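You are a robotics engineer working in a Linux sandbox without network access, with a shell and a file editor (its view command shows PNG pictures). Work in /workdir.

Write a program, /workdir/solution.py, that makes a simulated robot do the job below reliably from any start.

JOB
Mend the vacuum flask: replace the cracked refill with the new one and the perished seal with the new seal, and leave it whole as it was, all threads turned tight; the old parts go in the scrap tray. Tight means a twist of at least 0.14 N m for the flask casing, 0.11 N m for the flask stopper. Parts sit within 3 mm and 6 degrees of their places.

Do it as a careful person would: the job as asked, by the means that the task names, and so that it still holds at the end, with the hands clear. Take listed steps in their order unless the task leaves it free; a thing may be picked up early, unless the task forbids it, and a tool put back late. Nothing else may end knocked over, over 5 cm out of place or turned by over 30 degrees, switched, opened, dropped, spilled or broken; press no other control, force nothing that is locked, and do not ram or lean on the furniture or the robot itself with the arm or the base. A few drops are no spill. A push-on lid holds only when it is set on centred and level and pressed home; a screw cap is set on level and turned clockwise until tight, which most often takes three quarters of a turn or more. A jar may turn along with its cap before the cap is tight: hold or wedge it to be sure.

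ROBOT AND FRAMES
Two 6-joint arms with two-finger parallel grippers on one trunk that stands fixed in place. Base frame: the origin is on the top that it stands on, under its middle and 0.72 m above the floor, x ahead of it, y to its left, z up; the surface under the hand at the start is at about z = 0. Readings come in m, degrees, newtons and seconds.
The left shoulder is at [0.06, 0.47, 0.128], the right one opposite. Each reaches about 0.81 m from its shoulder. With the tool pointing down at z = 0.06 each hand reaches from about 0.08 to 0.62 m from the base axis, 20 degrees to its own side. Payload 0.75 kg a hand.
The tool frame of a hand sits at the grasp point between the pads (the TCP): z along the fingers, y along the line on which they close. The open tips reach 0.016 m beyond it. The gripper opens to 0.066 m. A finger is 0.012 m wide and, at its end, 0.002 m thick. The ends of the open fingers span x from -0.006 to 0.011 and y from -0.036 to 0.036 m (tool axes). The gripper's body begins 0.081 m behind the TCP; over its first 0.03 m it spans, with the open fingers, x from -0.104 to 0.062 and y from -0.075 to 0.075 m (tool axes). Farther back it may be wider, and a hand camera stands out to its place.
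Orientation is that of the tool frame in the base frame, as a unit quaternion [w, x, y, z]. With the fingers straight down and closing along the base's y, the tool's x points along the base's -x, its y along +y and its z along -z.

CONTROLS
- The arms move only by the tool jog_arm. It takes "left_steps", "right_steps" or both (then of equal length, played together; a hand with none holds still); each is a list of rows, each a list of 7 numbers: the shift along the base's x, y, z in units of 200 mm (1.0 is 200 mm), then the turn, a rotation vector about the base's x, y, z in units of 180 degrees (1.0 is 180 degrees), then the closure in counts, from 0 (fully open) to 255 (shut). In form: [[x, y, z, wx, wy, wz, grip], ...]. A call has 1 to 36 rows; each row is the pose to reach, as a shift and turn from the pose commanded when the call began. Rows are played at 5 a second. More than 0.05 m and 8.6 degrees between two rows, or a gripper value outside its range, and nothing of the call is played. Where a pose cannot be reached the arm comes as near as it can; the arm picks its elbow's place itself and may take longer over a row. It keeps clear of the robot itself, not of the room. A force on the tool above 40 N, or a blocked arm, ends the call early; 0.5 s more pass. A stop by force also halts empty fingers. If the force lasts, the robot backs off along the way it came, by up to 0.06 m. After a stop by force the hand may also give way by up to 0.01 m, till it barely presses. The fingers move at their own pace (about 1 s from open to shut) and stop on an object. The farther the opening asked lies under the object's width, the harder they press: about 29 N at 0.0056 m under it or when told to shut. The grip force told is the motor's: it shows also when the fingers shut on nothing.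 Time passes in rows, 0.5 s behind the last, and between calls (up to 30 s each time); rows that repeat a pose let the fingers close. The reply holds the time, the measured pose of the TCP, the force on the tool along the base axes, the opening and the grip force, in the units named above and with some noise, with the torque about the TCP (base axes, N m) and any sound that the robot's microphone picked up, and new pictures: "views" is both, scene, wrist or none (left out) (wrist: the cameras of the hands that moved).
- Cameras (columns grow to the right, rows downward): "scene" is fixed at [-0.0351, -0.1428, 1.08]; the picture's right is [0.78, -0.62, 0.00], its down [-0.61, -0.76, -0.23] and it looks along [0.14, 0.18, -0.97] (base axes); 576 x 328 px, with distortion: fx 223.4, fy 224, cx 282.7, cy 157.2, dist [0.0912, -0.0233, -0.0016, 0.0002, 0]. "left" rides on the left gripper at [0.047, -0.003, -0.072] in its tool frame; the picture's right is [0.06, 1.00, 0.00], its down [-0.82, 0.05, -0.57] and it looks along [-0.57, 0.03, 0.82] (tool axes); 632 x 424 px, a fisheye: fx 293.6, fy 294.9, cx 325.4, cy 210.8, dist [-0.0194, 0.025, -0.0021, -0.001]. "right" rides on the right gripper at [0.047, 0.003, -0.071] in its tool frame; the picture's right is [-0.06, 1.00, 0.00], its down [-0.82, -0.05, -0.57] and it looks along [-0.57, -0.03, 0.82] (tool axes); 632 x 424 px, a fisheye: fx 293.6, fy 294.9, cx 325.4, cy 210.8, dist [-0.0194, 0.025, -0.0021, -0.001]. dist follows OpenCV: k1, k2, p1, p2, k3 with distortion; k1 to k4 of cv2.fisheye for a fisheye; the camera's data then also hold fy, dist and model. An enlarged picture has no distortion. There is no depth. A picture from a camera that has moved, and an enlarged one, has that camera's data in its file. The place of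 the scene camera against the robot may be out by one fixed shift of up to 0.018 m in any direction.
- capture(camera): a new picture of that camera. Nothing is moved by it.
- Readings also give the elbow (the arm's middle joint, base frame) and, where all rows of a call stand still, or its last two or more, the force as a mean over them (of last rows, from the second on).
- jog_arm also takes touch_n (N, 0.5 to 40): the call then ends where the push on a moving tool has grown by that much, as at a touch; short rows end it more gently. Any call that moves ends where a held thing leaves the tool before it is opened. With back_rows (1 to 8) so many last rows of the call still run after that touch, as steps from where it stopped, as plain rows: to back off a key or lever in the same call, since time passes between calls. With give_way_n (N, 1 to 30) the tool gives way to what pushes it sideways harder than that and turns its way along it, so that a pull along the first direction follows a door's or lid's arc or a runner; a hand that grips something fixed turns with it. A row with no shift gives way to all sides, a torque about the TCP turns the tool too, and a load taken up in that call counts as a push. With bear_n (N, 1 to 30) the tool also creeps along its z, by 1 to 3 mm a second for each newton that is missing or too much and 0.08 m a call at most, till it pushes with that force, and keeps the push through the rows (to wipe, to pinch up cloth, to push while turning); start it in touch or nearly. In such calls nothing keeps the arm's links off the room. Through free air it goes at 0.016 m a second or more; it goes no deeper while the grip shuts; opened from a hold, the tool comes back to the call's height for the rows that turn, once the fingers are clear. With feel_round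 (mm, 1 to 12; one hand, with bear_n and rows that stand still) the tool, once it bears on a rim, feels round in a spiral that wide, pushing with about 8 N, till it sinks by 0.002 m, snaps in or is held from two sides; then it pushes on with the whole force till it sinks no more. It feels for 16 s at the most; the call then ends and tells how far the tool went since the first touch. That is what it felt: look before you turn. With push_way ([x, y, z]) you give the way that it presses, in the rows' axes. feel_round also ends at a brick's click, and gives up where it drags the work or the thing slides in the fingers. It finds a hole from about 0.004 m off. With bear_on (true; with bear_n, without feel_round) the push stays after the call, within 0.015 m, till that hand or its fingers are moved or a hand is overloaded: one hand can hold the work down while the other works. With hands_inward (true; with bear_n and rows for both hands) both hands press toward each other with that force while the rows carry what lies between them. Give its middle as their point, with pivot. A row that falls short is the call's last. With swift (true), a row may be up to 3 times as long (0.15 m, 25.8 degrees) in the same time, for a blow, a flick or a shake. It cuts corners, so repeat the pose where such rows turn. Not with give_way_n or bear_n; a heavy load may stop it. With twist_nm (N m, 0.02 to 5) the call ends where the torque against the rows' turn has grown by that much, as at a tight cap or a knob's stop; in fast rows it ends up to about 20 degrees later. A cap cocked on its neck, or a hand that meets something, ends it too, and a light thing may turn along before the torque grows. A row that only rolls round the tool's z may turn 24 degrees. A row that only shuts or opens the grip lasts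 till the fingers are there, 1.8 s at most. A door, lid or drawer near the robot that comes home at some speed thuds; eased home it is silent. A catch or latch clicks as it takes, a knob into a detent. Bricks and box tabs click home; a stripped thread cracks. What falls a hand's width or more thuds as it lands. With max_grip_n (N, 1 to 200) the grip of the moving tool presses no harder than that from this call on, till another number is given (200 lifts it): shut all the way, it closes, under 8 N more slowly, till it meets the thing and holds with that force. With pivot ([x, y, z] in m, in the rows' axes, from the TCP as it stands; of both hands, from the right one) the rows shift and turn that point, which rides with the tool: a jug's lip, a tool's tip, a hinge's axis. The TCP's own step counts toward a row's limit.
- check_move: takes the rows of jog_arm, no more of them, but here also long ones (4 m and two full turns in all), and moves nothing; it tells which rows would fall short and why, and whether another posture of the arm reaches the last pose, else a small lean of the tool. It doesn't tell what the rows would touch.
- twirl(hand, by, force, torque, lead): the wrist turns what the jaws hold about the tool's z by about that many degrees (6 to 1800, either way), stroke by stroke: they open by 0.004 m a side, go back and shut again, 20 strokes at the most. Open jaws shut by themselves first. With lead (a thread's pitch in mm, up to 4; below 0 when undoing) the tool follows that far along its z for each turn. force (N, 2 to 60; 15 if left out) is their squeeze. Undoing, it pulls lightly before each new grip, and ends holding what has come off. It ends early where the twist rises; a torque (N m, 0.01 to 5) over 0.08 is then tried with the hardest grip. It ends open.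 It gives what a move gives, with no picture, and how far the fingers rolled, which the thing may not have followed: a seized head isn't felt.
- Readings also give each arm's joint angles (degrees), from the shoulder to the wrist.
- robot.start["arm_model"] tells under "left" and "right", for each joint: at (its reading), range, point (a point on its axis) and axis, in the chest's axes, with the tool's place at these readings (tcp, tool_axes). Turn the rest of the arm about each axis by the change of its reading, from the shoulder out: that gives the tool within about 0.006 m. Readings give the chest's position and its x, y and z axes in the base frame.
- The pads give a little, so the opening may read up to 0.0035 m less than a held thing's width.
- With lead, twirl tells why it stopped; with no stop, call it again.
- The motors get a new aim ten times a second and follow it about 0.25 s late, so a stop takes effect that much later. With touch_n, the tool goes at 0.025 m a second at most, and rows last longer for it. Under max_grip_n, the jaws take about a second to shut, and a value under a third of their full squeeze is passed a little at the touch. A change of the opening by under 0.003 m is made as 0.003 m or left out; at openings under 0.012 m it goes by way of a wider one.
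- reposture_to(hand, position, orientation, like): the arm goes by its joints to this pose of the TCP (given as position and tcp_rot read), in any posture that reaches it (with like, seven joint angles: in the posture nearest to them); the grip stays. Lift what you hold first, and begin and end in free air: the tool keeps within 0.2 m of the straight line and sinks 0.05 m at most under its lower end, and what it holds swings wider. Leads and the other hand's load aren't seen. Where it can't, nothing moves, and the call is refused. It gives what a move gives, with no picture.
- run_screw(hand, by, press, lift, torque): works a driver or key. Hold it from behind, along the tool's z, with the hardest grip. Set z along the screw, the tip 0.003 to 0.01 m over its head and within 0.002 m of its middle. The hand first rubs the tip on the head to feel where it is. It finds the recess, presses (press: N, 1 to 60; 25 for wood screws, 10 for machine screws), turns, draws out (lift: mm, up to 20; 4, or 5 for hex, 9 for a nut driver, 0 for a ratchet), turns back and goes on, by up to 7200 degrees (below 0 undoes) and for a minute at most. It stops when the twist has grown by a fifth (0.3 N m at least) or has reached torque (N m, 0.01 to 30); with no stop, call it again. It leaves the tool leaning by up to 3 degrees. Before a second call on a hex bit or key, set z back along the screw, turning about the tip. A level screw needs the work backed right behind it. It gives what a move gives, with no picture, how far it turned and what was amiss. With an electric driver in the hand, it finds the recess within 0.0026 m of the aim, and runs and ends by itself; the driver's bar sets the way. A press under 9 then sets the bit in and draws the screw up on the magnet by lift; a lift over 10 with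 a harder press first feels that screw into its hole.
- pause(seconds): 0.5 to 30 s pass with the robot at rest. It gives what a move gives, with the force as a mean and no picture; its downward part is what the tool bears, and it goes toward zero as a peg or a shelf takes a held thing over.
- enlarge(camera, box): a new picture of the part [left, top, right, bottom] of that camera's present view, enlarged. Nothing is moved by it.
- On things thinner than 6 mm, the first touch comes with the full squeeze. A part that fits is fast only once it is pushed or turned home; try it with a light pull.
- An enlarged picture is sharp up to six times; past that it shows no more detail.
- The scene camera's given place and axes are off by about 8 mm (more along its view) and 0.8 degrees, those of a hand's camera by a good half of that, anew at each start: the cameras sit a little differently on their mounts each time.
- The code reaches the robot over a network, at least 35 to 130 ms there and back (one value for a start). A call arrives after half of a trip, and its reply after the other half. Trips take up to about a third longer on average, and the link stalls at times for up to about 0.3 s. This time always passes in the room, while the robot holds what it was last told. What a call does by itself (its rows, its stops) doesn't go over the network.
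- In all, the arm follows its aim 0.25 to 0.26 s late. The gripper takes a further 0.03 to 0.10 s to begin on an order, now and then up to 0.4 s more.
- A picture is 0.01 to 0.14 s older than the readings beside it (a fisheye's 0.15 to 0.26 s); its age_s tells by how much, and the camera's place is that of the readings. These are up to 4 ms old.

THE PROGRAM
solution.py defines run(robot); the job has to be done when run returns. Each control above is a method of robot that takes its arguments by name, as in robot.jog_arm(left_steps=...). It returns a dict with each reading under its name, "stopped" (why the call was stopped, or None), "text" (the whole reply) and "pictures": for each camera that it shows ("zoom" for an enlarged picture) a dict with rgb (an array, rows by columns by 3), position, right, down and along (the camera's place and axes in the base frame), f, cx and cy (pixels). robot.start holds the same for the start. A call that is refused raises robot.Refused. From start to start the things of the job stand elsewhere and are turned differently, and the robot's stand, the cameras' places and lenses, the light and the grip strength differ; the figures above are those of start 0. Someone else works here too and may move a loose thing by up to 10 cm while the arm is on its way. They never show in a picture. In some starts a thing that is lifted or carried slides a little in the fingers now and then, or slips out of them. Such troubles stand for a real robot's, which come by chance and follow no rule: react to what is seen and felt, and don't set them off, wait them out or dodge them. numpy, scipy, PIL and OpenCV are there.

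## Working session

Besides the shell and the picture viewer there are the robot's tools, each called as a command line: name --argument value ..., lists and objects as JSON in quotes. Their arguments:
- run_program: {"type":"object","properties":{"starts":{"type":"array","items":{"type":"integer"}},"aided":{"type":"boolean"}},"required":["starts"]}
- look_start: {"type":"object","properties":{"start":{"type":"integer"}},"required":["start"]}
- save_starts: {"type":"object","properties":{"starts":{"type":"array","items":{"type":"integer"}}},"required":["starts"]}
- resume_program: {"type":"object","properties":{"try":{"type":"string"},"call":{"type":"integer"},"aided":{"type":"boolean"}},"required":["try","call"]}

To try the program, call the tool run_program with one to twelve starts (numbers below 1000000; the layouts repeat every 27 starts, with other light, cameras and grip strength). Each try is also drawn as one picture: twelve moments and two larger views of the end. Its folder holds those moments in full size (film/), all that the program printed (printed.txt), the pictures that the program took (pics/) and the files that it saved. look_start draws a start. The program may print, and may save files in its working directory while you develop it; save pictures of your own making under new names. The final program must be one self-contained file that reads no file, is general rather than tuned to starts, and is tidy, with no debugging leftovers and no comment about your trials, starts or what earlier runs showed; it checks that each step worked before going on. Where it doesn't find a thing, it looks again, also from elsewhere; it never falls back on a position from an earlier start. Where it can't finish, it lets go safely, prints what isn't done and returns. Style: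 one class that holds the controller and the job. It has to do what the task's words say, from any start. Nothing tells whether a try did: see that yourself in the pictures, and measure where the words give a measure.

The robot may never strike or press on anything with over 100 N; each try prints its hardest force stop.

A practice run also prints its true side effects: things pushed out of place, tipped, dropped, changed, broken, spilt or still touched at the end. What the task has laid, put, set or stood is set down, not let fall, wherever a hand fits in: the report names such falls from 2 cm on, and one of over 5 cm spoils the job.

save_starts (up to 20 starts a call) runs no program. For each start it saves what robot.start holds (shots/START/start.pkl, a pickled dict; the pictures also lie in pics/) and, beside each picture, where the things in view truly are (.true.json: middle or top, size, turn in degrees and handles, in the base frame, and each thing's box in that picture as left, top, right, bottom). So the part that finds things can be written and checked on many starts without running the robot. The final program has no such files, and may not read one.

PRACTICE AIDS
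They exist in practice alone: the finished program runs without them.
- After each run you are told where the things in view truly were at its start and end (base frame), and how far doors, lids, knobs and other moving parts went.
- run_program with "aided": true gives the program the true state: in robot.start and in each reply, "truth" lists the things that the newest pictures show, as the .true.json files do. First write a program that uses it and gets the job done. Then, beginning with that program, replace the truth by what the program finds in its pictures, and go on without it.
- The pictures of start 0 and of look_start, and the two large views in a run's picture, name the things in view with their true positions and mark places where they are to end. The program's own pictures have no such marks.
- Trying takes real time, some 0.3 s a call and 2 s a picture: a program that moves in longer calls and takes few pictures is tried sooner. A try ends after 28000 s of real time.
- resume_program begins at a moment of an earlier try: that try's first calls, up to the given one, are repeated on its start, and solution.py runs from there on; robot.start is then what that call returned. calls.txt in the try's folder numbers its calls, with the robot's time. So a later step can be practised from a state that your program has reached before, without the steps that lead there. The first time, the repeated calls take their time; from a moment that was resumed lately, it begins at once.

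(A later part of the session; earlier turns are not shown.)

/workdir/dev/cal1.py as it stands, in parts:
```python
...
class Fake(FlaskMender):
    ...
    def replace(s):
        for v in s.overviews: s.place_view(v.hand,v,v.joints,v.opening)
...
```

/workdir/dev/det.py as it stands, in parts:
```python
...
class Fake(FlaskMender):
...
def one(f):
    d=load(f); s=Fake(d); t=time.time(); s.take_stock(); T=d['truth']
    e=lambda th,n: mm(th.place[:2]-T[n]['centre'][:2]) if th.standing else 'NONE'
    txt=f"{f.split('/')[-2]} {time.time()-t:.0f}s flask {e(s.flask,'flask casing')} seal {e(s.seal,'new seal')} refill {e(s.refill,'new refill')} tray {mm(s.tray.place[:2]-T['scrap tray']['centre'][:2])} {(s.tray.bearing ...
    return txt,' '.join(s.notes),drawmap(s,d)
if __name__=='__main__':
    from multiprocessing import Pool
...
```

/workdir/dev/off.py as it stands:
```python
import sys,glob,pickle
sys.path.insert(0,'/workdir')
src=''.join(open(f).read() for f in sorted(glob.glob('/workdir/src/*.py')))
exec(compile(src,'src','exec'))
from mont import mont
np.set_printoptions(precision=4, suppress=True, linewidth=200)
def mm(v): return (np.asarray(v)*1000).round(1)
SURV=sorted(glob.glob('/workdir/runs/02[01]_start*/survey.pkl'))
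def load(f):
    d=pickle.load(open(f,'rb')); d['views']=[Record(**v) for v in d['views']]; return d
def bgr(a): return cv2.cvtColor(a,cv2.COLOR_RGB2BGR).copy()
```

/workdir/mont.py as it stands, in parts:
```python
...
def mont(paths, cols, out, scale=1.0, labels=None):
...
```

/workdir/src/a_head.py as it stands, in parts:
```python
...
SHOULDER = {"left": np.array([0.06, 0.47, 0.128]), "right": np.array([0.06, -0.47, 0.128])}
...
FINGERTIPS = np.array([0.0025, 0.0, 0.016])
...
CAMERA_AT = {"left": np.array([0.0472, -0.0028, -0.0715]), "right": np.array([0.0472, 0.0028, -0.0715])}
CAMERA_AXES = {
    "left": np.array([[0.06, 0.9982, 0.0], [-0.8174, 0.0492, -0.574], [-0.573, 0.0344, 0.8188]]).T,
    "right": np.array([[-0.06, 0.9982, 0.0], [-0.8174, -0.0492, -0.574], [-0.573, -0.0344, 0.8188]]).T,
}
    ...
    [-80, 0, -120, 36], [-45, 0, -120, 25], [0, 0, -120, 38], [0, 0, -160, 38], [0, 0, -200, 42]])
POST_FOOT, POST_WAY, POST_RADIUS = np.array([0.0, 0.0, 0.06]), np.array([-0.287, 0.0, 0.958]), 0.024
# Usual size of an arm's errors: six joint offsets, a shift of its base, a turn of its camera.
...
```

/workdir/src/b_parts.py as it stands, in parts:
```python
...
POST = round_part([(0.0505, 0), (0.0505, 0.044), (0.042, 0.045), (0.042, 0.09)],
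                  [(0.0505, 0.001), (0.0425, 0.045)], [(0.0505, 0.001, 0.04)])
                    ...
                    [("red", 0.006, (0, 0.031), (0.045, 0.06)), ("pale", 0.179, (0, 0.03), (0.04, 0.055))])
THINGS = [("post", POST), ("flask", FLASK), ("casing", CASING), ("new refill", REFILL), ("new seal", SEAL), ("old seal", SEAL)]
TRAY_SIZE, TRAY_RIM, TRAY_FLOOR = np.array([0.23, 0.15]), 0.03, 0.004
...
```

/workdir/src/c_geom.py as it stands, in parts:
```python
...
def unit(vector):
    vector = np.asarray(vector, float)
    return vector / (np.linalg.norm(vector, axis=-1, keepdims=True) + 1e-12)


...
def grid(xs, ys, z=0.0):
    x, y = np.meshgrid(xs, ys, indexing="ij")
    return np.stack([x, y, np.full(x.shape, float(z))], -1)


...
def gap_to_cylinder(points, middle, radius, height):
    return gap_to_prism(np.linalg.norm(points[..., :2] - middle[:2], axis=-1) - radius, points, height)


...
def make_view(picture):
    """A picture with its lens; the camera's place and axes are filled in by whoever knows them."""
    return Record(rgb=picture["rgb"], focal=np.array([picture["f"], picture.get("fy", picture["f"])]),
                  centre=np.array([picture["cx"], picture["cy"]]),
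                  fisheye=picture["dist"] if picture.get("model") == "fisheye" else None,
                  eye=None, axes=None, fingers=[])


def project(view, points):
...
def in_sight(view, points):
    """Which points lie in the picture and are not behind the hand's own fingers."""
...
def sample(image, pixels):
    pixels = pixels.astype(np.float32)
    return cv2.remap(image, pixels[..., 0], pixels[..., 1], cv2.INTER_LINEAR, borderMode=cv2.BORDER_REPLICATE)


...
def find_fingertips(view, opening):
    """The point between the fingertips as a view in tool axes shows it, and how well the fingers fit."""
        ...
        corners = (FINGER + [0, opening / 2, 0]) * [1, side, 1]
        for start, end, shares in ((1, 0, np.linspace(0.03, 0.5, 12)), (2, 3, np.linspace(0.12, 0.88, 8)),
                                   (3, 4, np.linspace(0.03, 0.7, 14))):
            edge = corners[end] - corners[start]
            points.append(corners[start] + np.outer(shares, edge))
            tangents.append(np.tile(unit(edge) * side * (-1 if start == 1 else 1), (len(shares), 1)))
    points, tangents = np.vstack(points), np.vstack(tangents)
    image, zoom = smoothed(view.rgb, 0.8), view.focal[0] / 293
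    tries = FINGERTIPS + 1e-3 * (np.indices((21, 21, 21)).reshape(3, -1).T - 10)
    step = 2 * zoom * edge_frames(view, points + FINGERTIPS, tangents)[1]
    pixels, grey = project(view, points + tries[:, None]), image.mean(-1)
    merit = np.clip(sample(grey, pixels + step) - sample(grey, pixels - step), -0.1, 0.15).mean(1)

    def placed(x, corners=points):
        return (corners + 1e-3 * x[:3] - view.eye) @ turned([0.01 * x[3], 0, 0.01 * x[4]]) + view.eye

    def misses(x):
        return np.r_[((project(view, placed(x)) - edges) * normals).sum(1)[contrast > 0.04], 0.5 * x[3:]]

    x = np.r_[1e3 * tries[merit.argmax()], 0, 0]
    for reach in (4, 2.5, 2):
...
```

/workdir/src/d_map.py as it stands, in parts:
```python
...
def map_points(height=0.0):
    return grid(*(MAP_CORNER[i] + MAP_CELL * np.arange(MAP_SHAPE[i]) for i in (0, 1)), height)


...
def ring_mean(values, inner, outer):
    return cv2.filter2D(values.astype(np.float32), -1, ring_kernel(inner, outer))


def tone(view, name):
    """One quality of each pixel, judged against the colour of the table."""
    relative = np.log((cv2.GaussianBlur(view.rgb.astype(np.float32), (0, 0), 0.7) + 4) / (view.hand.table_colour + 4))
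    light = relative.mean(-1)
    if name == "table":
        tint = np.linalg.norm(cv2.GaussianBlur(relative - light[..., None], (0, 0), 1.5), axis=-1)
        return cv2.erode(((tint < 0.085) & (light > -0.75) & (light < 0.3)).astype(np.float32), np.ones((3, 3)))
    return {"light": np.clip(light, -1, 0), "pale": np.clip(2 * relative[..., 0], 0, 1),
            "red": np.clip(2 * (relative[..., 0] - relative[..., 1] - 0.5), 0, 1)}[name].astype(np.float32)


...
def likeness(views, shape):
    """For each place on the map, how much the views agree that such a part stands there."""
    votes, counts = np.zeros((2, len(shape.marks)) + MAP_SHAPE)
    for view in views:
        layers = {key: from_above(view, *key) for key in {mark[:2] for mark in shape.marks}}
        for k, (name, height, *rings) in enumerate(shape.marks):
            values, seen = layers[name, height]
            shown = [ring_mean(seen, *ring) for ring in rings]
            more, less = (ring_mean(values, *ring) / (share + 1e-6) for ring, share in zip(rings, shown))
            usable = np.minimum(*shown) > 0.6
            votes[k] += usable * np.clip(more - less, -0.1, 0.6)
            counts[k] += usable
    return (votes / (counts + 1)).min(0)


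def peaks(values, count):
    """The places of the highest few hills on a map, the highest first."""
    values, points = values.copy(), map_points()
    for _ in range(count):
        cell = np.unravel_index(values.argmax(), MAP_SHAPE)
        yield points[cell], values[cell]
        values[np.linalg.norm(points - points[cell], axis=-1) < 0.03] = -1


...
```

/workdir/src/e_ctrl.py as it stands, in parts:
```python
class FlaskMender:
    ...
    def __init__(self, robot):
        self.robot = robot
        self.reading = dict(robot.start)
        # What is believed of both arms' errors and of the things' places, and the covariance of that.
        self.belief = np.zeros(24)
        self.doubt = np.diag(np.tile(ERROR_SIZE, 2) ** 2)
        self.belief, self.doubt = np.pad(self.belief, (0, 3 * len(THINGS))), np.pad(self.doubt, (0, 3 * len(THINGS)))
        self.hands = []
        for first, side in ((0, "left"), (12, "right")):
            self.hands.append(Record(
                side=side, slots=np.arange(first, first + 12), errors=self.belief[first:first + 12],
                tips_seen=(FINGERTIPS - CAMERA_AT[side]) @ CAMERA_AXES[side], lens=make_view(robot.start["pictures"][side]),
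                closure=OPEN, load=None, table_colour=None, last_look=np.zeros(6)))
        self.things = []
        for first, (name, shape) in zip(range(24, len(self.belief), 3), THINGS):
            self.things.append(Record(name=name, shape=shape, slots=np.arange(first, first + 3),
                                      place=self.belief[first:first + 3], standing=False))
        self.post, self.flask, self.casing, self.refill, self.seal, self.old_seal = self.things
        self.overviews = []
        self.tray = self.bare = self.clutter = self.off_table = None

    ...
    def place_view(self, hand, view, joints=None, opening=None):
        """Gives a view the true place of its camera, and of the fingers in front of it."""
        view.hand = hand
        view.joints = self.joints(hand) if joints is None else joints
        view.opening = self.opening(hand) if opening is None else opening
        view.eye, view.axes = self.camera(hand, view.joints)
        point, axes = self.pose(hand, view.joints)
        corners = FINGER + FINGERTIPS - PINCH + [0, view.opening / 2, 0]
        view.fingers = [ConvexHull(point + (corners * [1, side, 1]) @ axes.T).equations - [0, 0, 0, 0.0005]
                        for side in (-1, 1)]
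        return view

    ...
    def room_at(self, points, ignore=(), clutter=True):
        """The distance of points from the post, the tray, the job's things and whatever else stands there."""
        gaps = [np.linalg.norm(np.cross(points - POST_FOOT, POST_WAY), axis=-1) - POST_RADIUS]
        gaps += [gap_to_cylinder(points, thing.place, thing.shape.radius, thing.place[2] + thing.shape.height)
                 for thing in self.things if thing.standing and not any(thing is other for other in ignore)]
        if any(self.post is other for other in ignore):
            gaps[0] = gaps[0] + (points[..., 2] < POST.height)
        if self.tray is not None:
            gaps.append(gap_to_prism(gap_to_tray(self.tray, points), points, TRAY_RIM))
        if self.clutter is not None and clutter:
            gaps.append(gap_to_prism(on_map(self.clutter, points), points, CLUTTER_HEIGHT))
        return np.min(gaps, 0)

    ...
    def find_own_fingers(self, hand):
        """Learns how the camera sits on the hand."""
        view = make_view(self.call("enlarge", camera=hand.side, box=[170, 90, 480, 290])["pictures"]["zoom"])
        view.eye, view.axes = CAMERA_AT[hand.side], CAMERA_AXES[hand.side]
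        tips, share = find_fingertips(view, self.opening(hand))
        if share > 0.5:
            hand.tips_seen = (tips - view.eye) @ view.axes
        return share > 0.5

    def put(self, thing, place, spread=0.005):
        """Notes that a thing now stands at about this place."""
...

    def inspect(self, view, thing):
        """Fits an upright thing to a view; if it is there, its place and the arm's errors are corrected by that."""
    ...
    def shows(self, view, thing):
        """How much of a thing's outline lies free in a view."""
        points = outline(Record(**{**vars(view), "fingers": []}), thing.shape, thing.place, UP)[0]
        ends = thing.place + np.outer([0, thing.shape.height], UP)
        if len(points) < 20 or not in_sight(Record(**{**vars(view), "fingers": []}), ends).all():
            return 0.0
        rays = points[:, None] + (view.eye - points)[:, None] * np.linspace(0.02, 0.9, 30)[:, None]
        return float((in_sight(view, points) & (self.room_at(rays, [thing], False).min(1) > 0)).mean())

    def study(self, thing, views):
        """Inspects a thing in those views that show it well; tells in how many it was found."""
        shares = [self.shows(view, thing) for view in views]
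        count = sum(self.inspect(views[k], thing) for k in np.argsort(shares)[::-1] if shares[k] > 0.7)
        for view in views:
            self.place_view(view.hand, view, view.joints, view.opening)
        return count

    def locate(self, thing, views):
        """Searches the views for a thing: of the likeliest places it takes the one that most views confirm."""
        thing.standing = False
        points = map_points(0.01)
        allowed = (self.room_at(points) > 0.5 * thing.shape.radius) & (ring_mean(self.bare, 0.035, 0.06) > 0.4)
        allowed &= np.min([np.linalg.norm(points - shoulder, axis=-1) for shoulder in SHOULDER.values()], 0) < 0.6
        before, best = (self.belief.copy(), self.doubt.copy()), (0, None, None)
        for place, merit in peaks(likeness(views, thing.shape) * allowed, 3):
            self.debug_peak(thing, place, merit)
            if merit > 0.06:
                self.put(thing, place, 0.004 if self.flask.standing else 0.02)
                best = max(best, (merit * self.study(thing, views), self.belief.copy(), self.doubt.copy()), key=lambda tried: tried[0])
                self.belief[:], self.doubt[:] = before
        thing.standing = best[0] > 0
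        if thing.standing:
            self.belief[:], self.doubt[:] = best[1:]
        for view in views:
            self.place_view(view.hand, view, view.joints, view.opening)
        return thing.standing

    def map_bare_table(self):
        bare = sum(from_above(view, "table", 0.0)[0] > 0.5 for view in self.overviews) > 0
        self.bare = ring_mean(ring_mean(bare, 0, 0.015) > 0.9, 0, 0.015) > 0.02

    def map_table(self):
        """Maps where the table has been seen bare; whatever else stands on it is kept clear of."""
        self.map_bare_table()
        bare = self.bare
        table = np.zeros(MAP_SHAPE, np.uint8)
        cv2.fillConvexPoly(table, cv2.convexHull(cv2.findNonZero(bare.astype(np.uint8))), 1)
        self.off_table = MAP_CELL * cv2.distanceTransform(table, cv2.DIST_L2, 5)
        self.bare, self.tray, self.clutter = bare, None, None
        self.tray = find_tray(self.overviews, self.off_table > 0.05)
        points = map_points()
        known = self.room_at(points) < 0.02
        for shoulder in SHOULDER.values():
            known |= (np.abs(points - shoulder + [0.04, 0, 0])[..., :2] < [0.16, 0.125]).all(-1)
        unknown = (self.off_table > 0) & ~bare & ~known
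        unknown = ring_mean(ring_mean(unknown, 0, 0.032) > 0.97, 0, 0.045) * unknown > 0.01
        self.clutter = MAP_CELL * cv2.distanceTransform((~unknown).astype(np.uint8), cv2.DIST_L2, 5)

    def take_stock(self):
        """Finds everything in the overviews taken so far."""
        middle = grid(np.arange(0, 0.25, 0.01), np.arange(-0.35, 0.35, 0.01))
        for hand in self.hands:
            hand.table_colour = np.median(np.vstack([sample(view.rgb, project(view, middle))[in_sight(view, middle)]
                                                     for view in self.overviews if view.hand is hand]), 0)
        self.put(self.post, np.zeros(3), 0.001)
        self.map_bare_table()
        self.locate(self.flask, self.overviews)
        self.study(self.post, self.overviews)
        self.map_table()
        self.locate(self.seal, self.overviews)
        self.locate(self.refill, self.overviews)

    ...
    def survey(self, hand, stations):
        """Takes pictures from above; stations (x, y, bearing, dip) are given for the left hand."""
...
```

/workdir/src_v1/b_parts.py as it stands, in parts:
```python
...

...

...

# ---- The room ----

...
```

View /workdir/v/a.png

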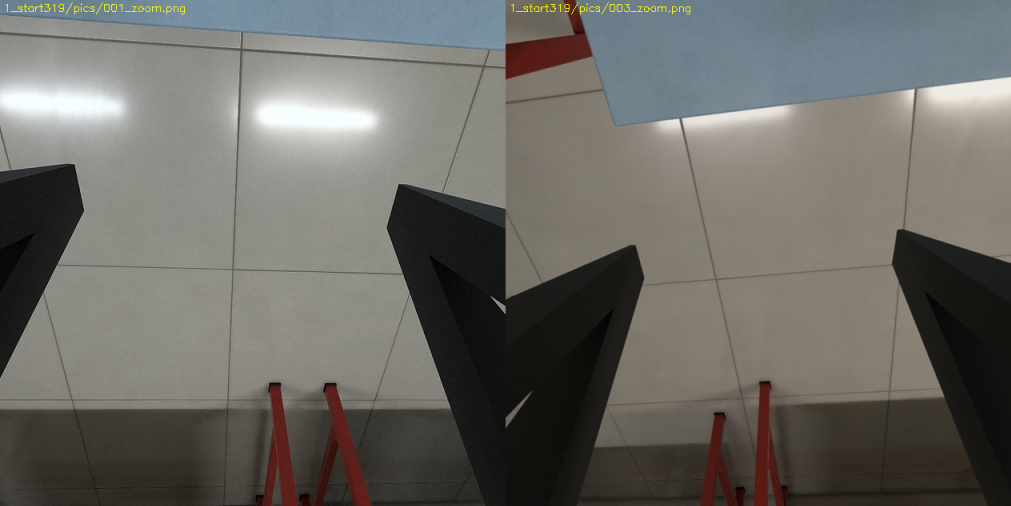

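```bash
cd /workdir && python3 - <<'E'
g=open('src/c_geom.py').read()
g=g.replace("tries = FINGERTIPS + 1e-3 * (np.indices((21, 21, 21)).reshape(3, -1).T - 10)","tries = FINGERTIPS + 1.2e-3 * (np.indices((31, 31, 31)).reshape(3, -1).T - 15)")
g=g.replace("""    merit = np.clip(sample(grey, pixels + step) - sample(grey, pixels - step), -0.1, 0.15).mean(1)
""","""    merit = np.clip(sample(grey, pixels + step) - sample(grey, pixels - step), -0.1, 0.15).mean(1)
""")
open('src/c_geom.py','w').write(g)
p=open('src/b_parts.py').read()
a=p.index('POST = '); b=p.index('FLASK = ')
p=p[:a]+p[b:]
p=p.replace('("post", POST), ','')
open('src/b_parts.py','w').write(p)
h=open('src/a_head.py').read()
h=h.replace("POST_FOOT, POST_WAY, POST_RADIUS = np.array([0.0, 0.0, 0.06]), np.array([-0.287, 0.0, 0.958]), 0.024","POST_RADIUS, POST_HEIGHT = 0.051, 0.1\nSHAFT_FOOT, SHAFT_WAY, SHAFT_RADIUS = np.array([0.0, 0.0, 0.06]), np.array([-0.287, 0.0, 0.958]), 0.024")
open('src/a_head.py','w').write(h)
c=open('src/e_ctrl.py').read()
c=c.replace("box=[170, 90, 480, 290]","box=[130, 60, 520, 320]")
c=c.replace("self.post, self.flask,","self.flask,").replace("        self.overviews = []\n","        self.overviews, self.post = [], np.zeros(3)\n")
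c=c.replace("gaps = [np.linalg.norm(np.cross(points - POST_FOOT, POST_WAY), axis=-1) - POST_RADIUS]","""gaps = [gap_to_cylinder(points, self.post, POST_RADIUS, POST_HEIGHT),
                np.linalg.norm(np.cross(points - self.post - SHAFT_FOOT, SHAFT_WAY), axis=-1) - SHAFT_RADIUS]""")
c=c.replace("""        if any(self.post is other for other in ignore):
            gaps[0] = gaps[0] + (points[..., 2] < POST.height)
""","")
c=c.replace("        self.put(self.post, np.zeros(3), 0.001)\n","").replace("        self.study(self.post, self.overviews)\n","")
c=c.replace("""        self.bare, self.tray, self.clutter = bare, None, None
""","""        self.tray = self.clutter = None
        hole = ring_mean(bare, POST_RADIUS + 0.003, POST_RADIUS + 0.015) - ring_mean(bare, POST_RADIUS - 0.015, POST_RADIUS - 0.003)
        self.post = next(peaks(hole - 5 * np.linalg.norm(map_points(), axis=-1), 1))[0]
""")
c=c.replace("""        shares = [self.shows(view, thing) for view in views]
        count = sum(self.inspect(views[k], thing) for k in np.argsort(shares)[::-1] if shares[k] > 0.7)
""","""        good = [view for view in views if self.shows(view, thing) > 0.7]
        count = sum(self.inspect(view, thing) for view in sorted(good, key=lambda view: unit(view.eye - thing.place)[2]))
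""")
c=c.replace("""        allowed &= np.min([np.linalg.norm(points - shoulder, axis=-1) for shoulder in SHOULDER.values()], 0) < 0.6
""","""        reach = np.min([np.linalg.norm((points - shoulder)[..., :2], axis=-1) for shoulder in SHOULDER.values()], 0)
        allowed &= (reach > 0.11) & (reach < 0.6)
""")
open('src/e_ctrl.py','w').write(c)
m=open('src/d_map.py').read()
m=m.replace("< 0.03] = -1","< 0.05] = -1").replace("votes / (counts + 1)","votes / (counts + 2)")
open('src/d_map.py','w').write(m)
d=open('dev/det.py').read()
d=d.replace("{s.tray.merit:.2f}\"","{s.tray.merit:.2f} post {mm(s.post[:2])}\"")
d=d.replace("d=load(f); s=Fake(d); t=","""d=load(f)
    if '319' in f:
        import json; j=json.load(open(f[:-10]+'pics/001_zoom.json')); j['rgb']=bgr(cv2.imread(f[:-10]+'pics/001_zoom.png')); v=make_view(j); v.eye,v.axes=CAMERA_AT['left'],CAMERA_AXES['left']
        tips,sh=find_fingertips(v,0.066); print(mm((tips-v.eye)@v.axes),sh); d['hands']['left']=(0,(tips-v.eye)@v.axes)
    s=Fake(d); t=""")
open('dev/det.py','w').write(d)
E
cd dev && OMP_NUM_THREADS=1 python3 det.py q | cut -c1-190
```

```text
[ -3.2 -19.4  85.2] 0.7941176470588235
020_start23 14s flask [2.6 1.1] seal [0.9 2. ] refill [2.4 1.5] tray [-5.5 -1. ] -2.0 0.22 post [0. 0.] 
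020_start4 17s flask [-6.4  2.3] seal [-9.2  4.1] refill [-7.6  5.4] tray [3.5 4. ] 1.0 0.28 post [ 7.5 -2.5] 
021_start113 19s flask [4.1 0.5] seal [1.8 1.6] refill [3.  0.4] tray [8.  1.5] 6.0 0.22 post [2.5 0. ] 
021_start144 20s flask [-8.1  3.7] seal [-7.4  2.8] refill [-7.1  3.7] tray [0. 1.] 4.0 0.26 post [2.5 7.5] 
021_start174 18s flask [-0.3 -2.2] seal [0.9 0.2] refill [-1.5  1.8] tray [10. -3.] 4.0 0.26 post [ 5.  -7.5] 
021_start202 18s flask [-6.2  4.3] seal [-2.7  1.9] refill [-2.6  1.4] tray [7.5 1. ] -3.0 0.31 post [-2.5  0. ] 
021_start230 19s flask [-0.6  1.3] seal [-1.5  4.4] refill [-0.7  5.3] tray [ 3.5 -8.5] -3.0 0.16 post [-12.5 -10. ] 
021_start259 17s flask [ 3.1 -2.6] seal [-0.2 -1.1] refill [-1.8 -0.7] tray [ 7.5 -2. ] 3.0 0.24 post [0. 0.] 
021_start27 18s flask [-2.9  2.6] seal [-0.2 -0.4] refill [-0.2  2.1] tray [ 4.5 -5. ] -2.0 0.21 post [0. 0.] 
021_start289 17s flask [8.8 2.8] seal [7.8 5. ] refill [7.6 4.9] tray [9.  5.5] 6.0 0.18 post [2.5 7.5] 
021_start319 17s flask [-3.4  4.5] seal [0.3 4.2] refill [-2.6  3.8] tray [1. 1.] 0.0 0.26 post [-2.5  0. ] 
021_start348 17s flask [-0.2 -2.9] seal [-0.5 -3.2] refill [ 0.4 -1.9] tray [-4.  -1.5] -4.0 0.17 post [-5.  0.] 
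021_start55 15s flask [4.8 2.6] seal [3.4 1.1] refill [4.1 1.5] tray [10.5  0.5] 4.0 0.23 post [0. 0.] 
021_start83 15s flask [14.1 -5.4] seal [ 9.9 -4.8] refill [ 18.5 -11.2] tray [ 8.5 21. ] 1.0 0.18 post [-22.5  27.5] 
```

View /workdir/v/a.png

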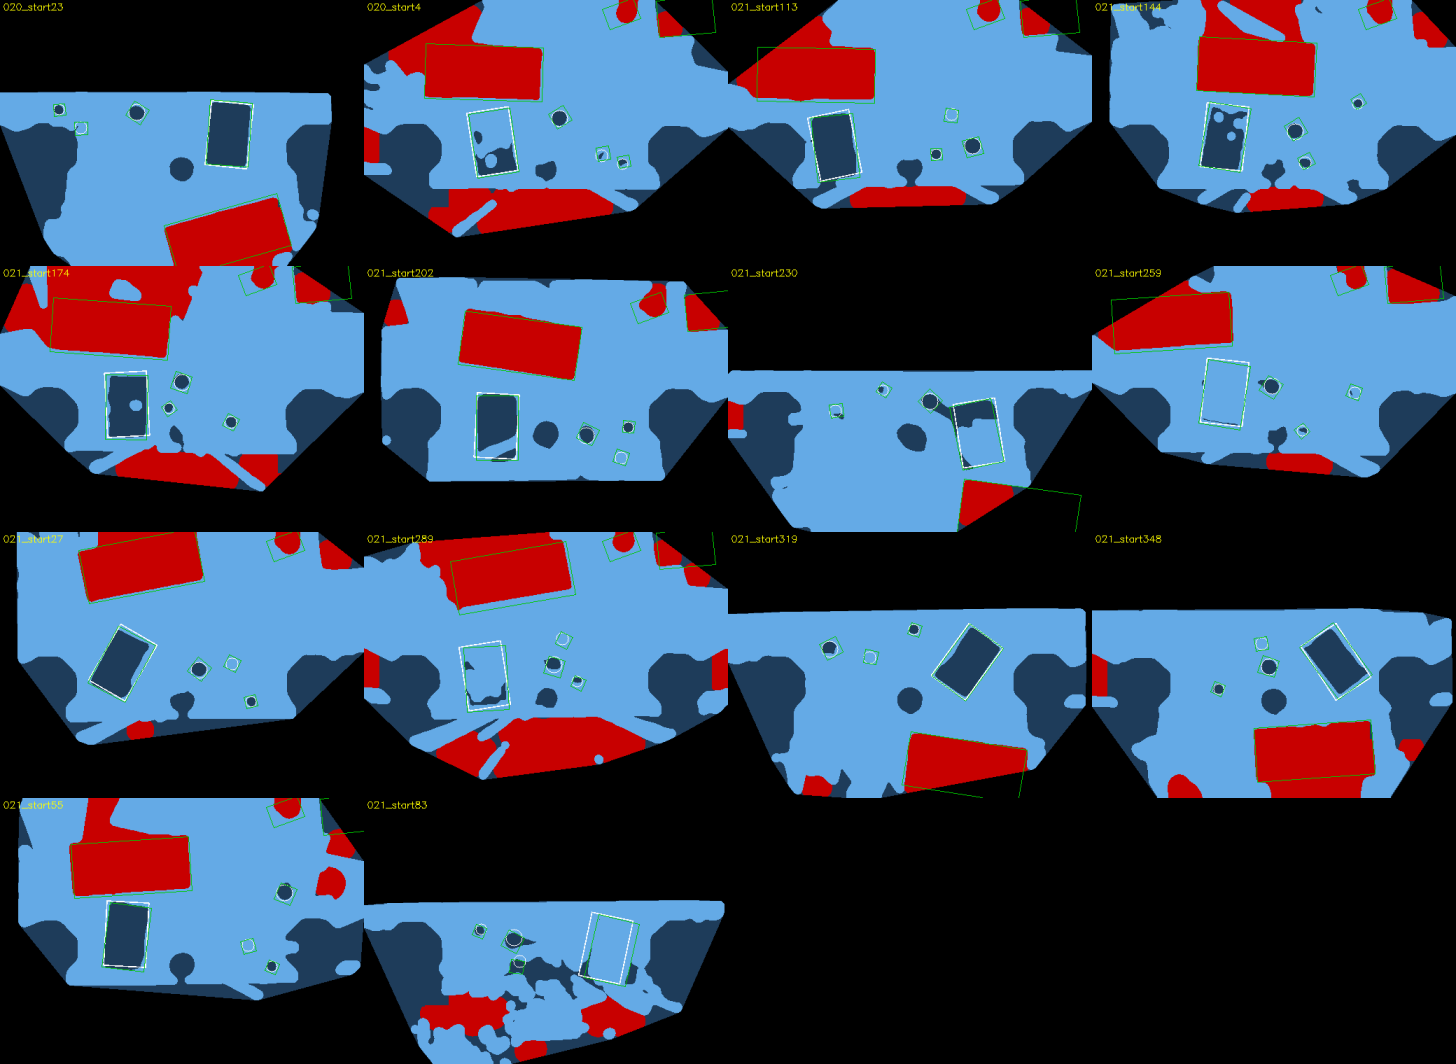

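```bash
cd /workdir/dev && cat > t.py <<'E'
from det import *
ims=[]
for st,ks in((83,(0,2,3,8,9,11)),(289,(0,3,7))):
    d=load(f'/workdir/runs/021_start{st}/survey.pkl'); s=Fake(d)
    middle = grid(np.arange(0, 0.25, 0.01), np.arange(-0.35, 0.35, 0.01))
    for hand in s.hands:
        hand.table_colour = np.median(np.vstack([sample(view.rgb, project(view, middle))[in_sight(view, middle)] for view in s.overviews if view.hand is hand]), 0); print(hand.table_colour)
    for k in ks:
        v=s.overviews[k]; im=bgr(v.rgb); m=(tone(v,'table')>0.5).astype(np.uint8)
        cv2.drawContours(im,cv2.findContours(m,cv2.RETR_LIST,cv2.CHAIN_APPROX_NONE)[0],-1,(0,255,0),1); ims.append(im)
mont(ims,3,'../v/a.png',0.75)
E
python3 t.py
```

```text
[143. 161. 181.]
[140. 161. 184.]
[122. 137. 154.]
[139. 160. 181.]
```

View /workdir/v/a.png

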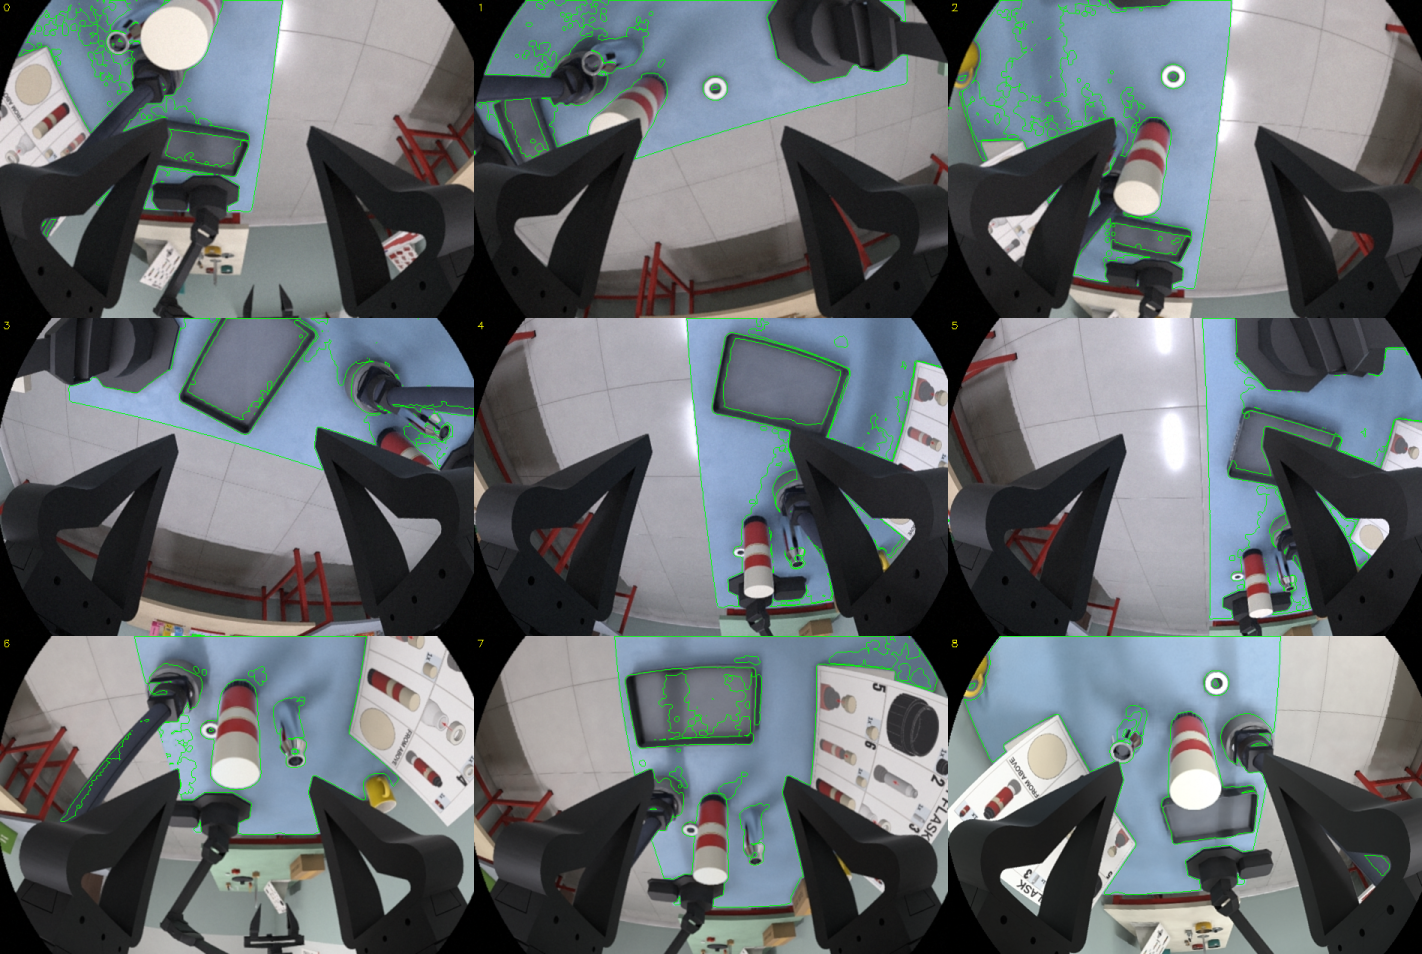

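```bash
cd /workdir && python3 - <<'E'
import re
for f in ('src/c_geom.py','src/e_ctrl.py'):
    s=open(f).read(); s=s.replace('view.fingers','view.screens').replace('fingers=[]','screens=[]').replace('"fingers": []','"screens": []'); open(f,'w').write(s)
m=open('src/d_map.py').read()
m=m.replace('''        tint = np.linalg.norm(cv2.GaussianBlur(relative - light[..., None], (0, 0), 1.5), axis=-1)
        return cv2.erode(((tint < 0.085) & (light > -0.75) & (light < 0.3)).astype(np.float32), np.ones((3, 3)))
''','''        red, green, blue = np.moveaxis(cv2.GaussianBlur(relative - light[..., None], (0, 0), 1.5), -1, 0)
        alike = (blue - red > -0.12) & (np.abs(green) < 0.07) & (light > -0.75) & (light < 0.35)
        return cv2.erode(alike.astype(np.float32), np.ones((3, 3)))
''')
open('src/d_map.py','w').write(m)
c=open('src/e_ctrl.py').read()
c=c.replace('''        view.screens = [ConvexHull(point + (corners * [1, side, 1]) @ axes.T).equations - [0, 0, 0, 0.0005]
                        for side in (-1, 1)]
''','''        shaft = SHAFT_FOOT + grid([-0.03, 0.03], [-0.03, 0.03]).reshape(-1, 1, 3) + np.outer([0.04, 0.6], SHAFT_WAY)
        solids = [point + (corners * [1, side, 1]) @ axes.T for side in (-1, 1)] + [shaft.reshape(-1, 3)]
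        view.screens = [ConvexHull(solid).equations - [0, 0, 0, 0.0005] for solid in solids]
''').replace("and of the fingers in front of it","and of the fingers and the post in front of it")
c=c.replace("self.overviews, self.post = [], np.zeros(3)","self.overviews = []")
c=c.replace("gap_to_cylinder(points, self.post, POST_RADIUS","gap_to_cylinder(points, SHAFT_FOOT, POST_RADIUS").replace("points - self.post - SHAFT_FOOT","points - SHAFT_FOOT")
a=c.index("        hole = ring_mean"); b=c.index("        self.tray = find_tray")
c=c[:a]+c[b:]
c=c.replace("""        self.bare = ring_mean(ring_mean(bare, 0, 0.015) > 0.9, 0, 0.015) > 0.02
""","""        patches = cv2.connectedComponents((ring_mean(bare, 0, 0.012) > 0.9).astype(np.uint8))[1]
        self.bare = ring_mean(patches == 1 + np.bincount(patches.ravel(), minlength=2)[1:].argmax(), 0, 0.012) > 0.02
""")
open('src/e_ctrl.py','w').write(c)
h=open('src/a_head.py').read()
h=h.replace("POST_RADIUS, POST_HEIGHT = 0.051, 0.1","POST_RADIUS, POST_HEIGHT = 0.056, 0.1").replace("0.958]), 0.024","0.958]), 0.028")
open('src/a_head.py','w').write(h)
d=open('dev/det.py').read().replace(" post {mm(s.post[:2])}","")
open('dev/det.py','w').write(d)
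E
cd dev && OMP_NUM_THREADS=1 python3 det.py q | cut -c1-190
```

```text
[ -3.2 -19.4  85.2] 0.7941176470588235
020_start23 16s flask [2.6 1.1] seal [0.9 2. ] refill [2.4 1.5] tray [-5.5 -1. ] -2.0 0.22 
020_start4 17s flask [-6.5  2.2] seal [-9.3  3.9] refill [-7.6  5.8] tray [3.5 4. ] 1.0 0.28 
021_start113 18s flask [4.1 0.5] seal [1.8 1.6] refill [3.  0.4] tray [8. 4.] 3.0 0.22 
021_start144 18s flask [-8.1  3.7] seal [-7.4  2.8] refill [-7.1  3.7] tray [0. 1.] 1.0 0.27 
021_start174 19s flask [-0.3 -2.2] seal [0.9 0.2] refill [-1.5  1.8] tray [10. -3.] 4.0 0.26 
021_start202 18s flask [-6.1  4.3] seal [-2.7  1.9] refill [-2.6  1.4] tray [ 7.5 -1.5] -3.0 0.35 
021_start230 17s flask [-0.6  1.3] seal [-1.5  4.4] refill [-0.7  5.3] tray [ 3.5 -8.5] 0.0 0.19 
021_start259 19s flask [ 2.8 -2.5] seal [-0.4 -1.1] refill [-1.7 -0.8] tray [ 7.5 -2. ] 3.0 0.24 
021_start27 18s flask [-2.9  2.6] seal [-0.3 -0.4] refill [-0.2  2.2] tray [ 4.5 -5. ] -2.0 0.21 
021_start289 18s flask [8.7 3.4] seal [7.8 5.1] refill [7.3 4.9] tray [9.  5.5] 6.0 0.18 
021_start319 18s flask [-3.4  4.5] seal [0.3 4.2] refill [-2.6  3.8] tray [1. 1.] 0.0 0.26 
021_start348 18s flask [ 0.  -2.6] seal [-0.4 -3.3] refill [ 0.6 -1.9] tray [-4.  -1.5] -4.0 0.17 
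021_start55 17s flask [4.8 2.6] seal [3.4 1.1] refill [4.1 1.5] tray [8.  0.5] 4.0 0.24 
021_start83 16s flask [14.1 -5.4] seal [ 9.9 -4.8] refill [ 18.5 -11.2] tray [ 8.5 21. ] 1.0 0.18 
```

View /workdir/v/a.png

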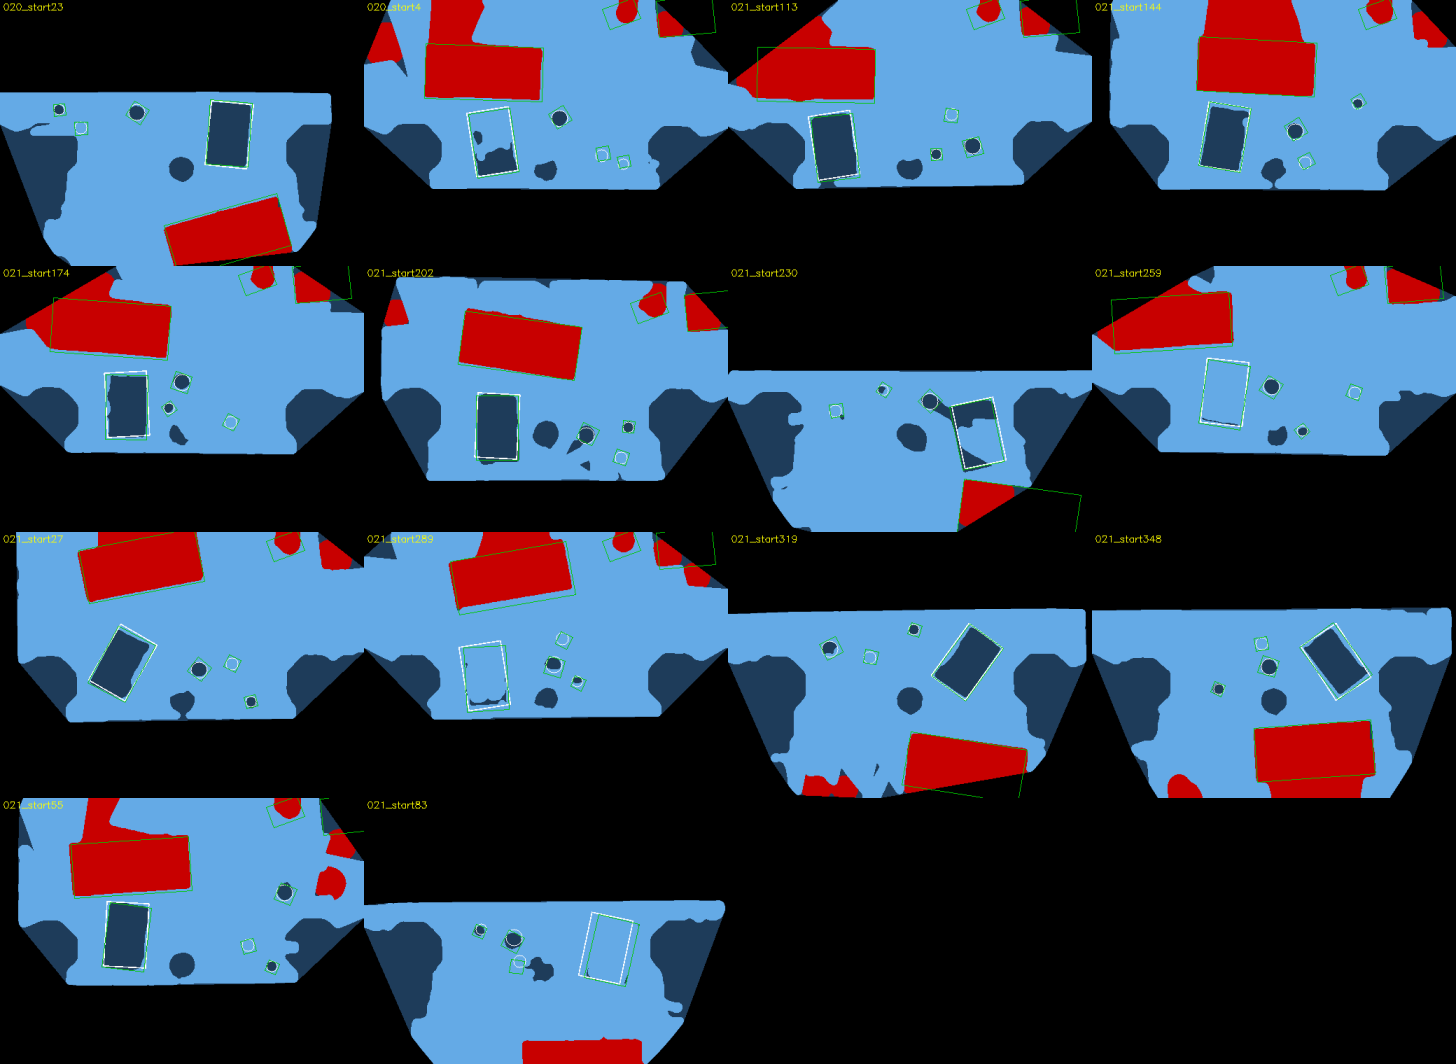

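```bash
cd /workdir && python3 - <<'E'
import pickle,numpy as np
L=pickle.load(open('layouts.pkl','rb')); print(type(L),len(L)); k=list(L)[0] if isinstance(L,dict) else 0; print(k,str(L[k])[:600])
E
sed -n 1,200p dev/e13.py | head -30; cat dev/e9.py dev/e15.py | head -40
```

```text
<class 'dict'> 27
0 {'flask foot': {'name': 'flask foot', 'centre': [0.109, -0.063, 0.018], 'size': [0.062, 0.062, 0.036], 'yaw': -128.0, 'tilt': 0, 'foot_top_z': [0.0, 0.036], 'box': [180, -92, 237, -38]}, 'new refill': {'name': 'new refill', 'centre': [0.13, -0.18, 0.073], 'size': [0.047, 0.047, 0.145], 'yaw': 154.0, 'tilt': 0, 'foot_top_z': [0.0, 0.145], 'box': [21, -103, 169, 29]}, 'new seal': {'name': 'new seal', 'centre': [-0.007, -0.247, 0.006], 'size': [0.041, 0.041, 0.012], 'yaw': 104.0, 'tilt': 0, 'foot_top_z': [0.0, 0.012]}, 'flask casing': {'name': 'flask casing', 'centre': [0.109, -0.063, 0.103], 'si
def run(robot):
    b=Bot(robot,STATE); c=np.array([0.262,-0.202,0]); pk=np.array([0.30,-0.38,0])
    R=b.pose(W)[1]
    b.go(W,pk+[0,0,0.32],R); b.go(W,pk+[0,0,0.16],R,tol=0.002); b.snap(W); b.tr('casing')
    b.jog(W,[0,0,-0.03],step=0.003,touch_n=6); b.show(W); b.snap(W); b.tr('casing')
    b.grip(W,0); b.go(W,b.pose(W)[0]+[0,0,0.11],R,step=0.01); b.snap(W); b.tr('casing','cup')
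    R=tool(azim(W,c),90,-30)
    b.go(W,c+[0,0,0.27],R); b.snap(W)
    b.go(W,c+[0,0,0.22],R,tol=0.001); b.snap(W); b.zoom(W,[c+[x,y,z] for x in(-.03,.03) for y in(-.03,.03) for z in(0.1,0.165)])
    b.go(W,c+[0,0,0.152+0.016],R,tol=0.0007,step=0.01); b.snap(W); b.show(W)
    b.grip(W,255,max_grip_n=15,views='wrist'); b.tr('cracked','perished')
    for k in range(4):
        b.jog(W,[0,0,0.006],hold=2,views='wrist'); b.show(W); b.tr('cracked','perished','foot')
    b.save()
def run(robot):
    b=Bot(robot,STATE); c=C
    azh=azim(H,c)-22; Rh=tool(azh,30)
    b.tip(H,c-0.3*hv(azh)+[0,0,0.3],tool(azh,75))
    b.tip(H,c-0.15*hv(azh)+[0,0,0.10],Rh); b.learn(H,FLASK,c)
    b.tip(H,c-0.06*hv(azh)+[0,0,0.03],Rh,tol=0.001); b.learn(H,FLASK,c,0.003,1)
    b.tip(H,c-0.03*hv(azh)+[0,0,0.015],Rh,tol=0.001); b.show(H); b.learn(H,FLASK,c,0.003,1)
    b.tip(H,c+0.004*hv(azh)+[0,0,0.013],Rh,tol=0.001,step=0.008); b.show(H); b.snap(H); b.tr('flask')
    b.grip(H,255,views='wrist'); b.tr('flask')
    b.grip(W,255,views='wrist'); b.tr('flask')
    print(b.state(),len(b.log))
    for k in range(5):
        roll(b,W,-30,step=5); b.show(H); b.snap(H); b.tr('flask ')
    b.save()
def run(robot):
    b=Bot(robot,STATE); c=np.array([0.262,-0.202,0])
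    b.grip(W,0); p,R=b.pose(W); b.go(W,np.array([0.2615,-0.2025,0.170+0.016]),R,tol=0.0007); b.show(W)
    b.grip(W,255,max_grip_n=200,views='wrist'); b.tr('cracked','perished')
    for k in range(8):
        b.jog(W,[0,0,0.005],hold=2,views='wrist'); b.show(W); b.show(H); b.tr('cracked','perished')
        if b.truth['perished seal']['centre'][2]-b.truth['cracked refill']['centre'][2]>0.085: break
    b.jog(W,[0,0,0.02],views='wrist'); b.show(W)
    b.jog(H,-0.04*hv(azim(H,c)-22),views='wrist'); b.tr('cracked','perished','foot')
    b.zoom(W,[b.pose(W)[0]+[x,y,-0.016] for x in(-.03,.03) for y in(-.03,.03)])
    b.grip(W,255,max_grip_n=5,views='wrist'); b.tr('perished')
    v=View(b.call('capture',camera='scene')['pictures']['scene'])
    u=v.project(c+[0,0.02,0.2]); b.call('enlarge',camera='scene',box=[int(u[0]-45),int(u[1]-25),int(u[0]+45),int(u[1]+25)])
    b.save()
```

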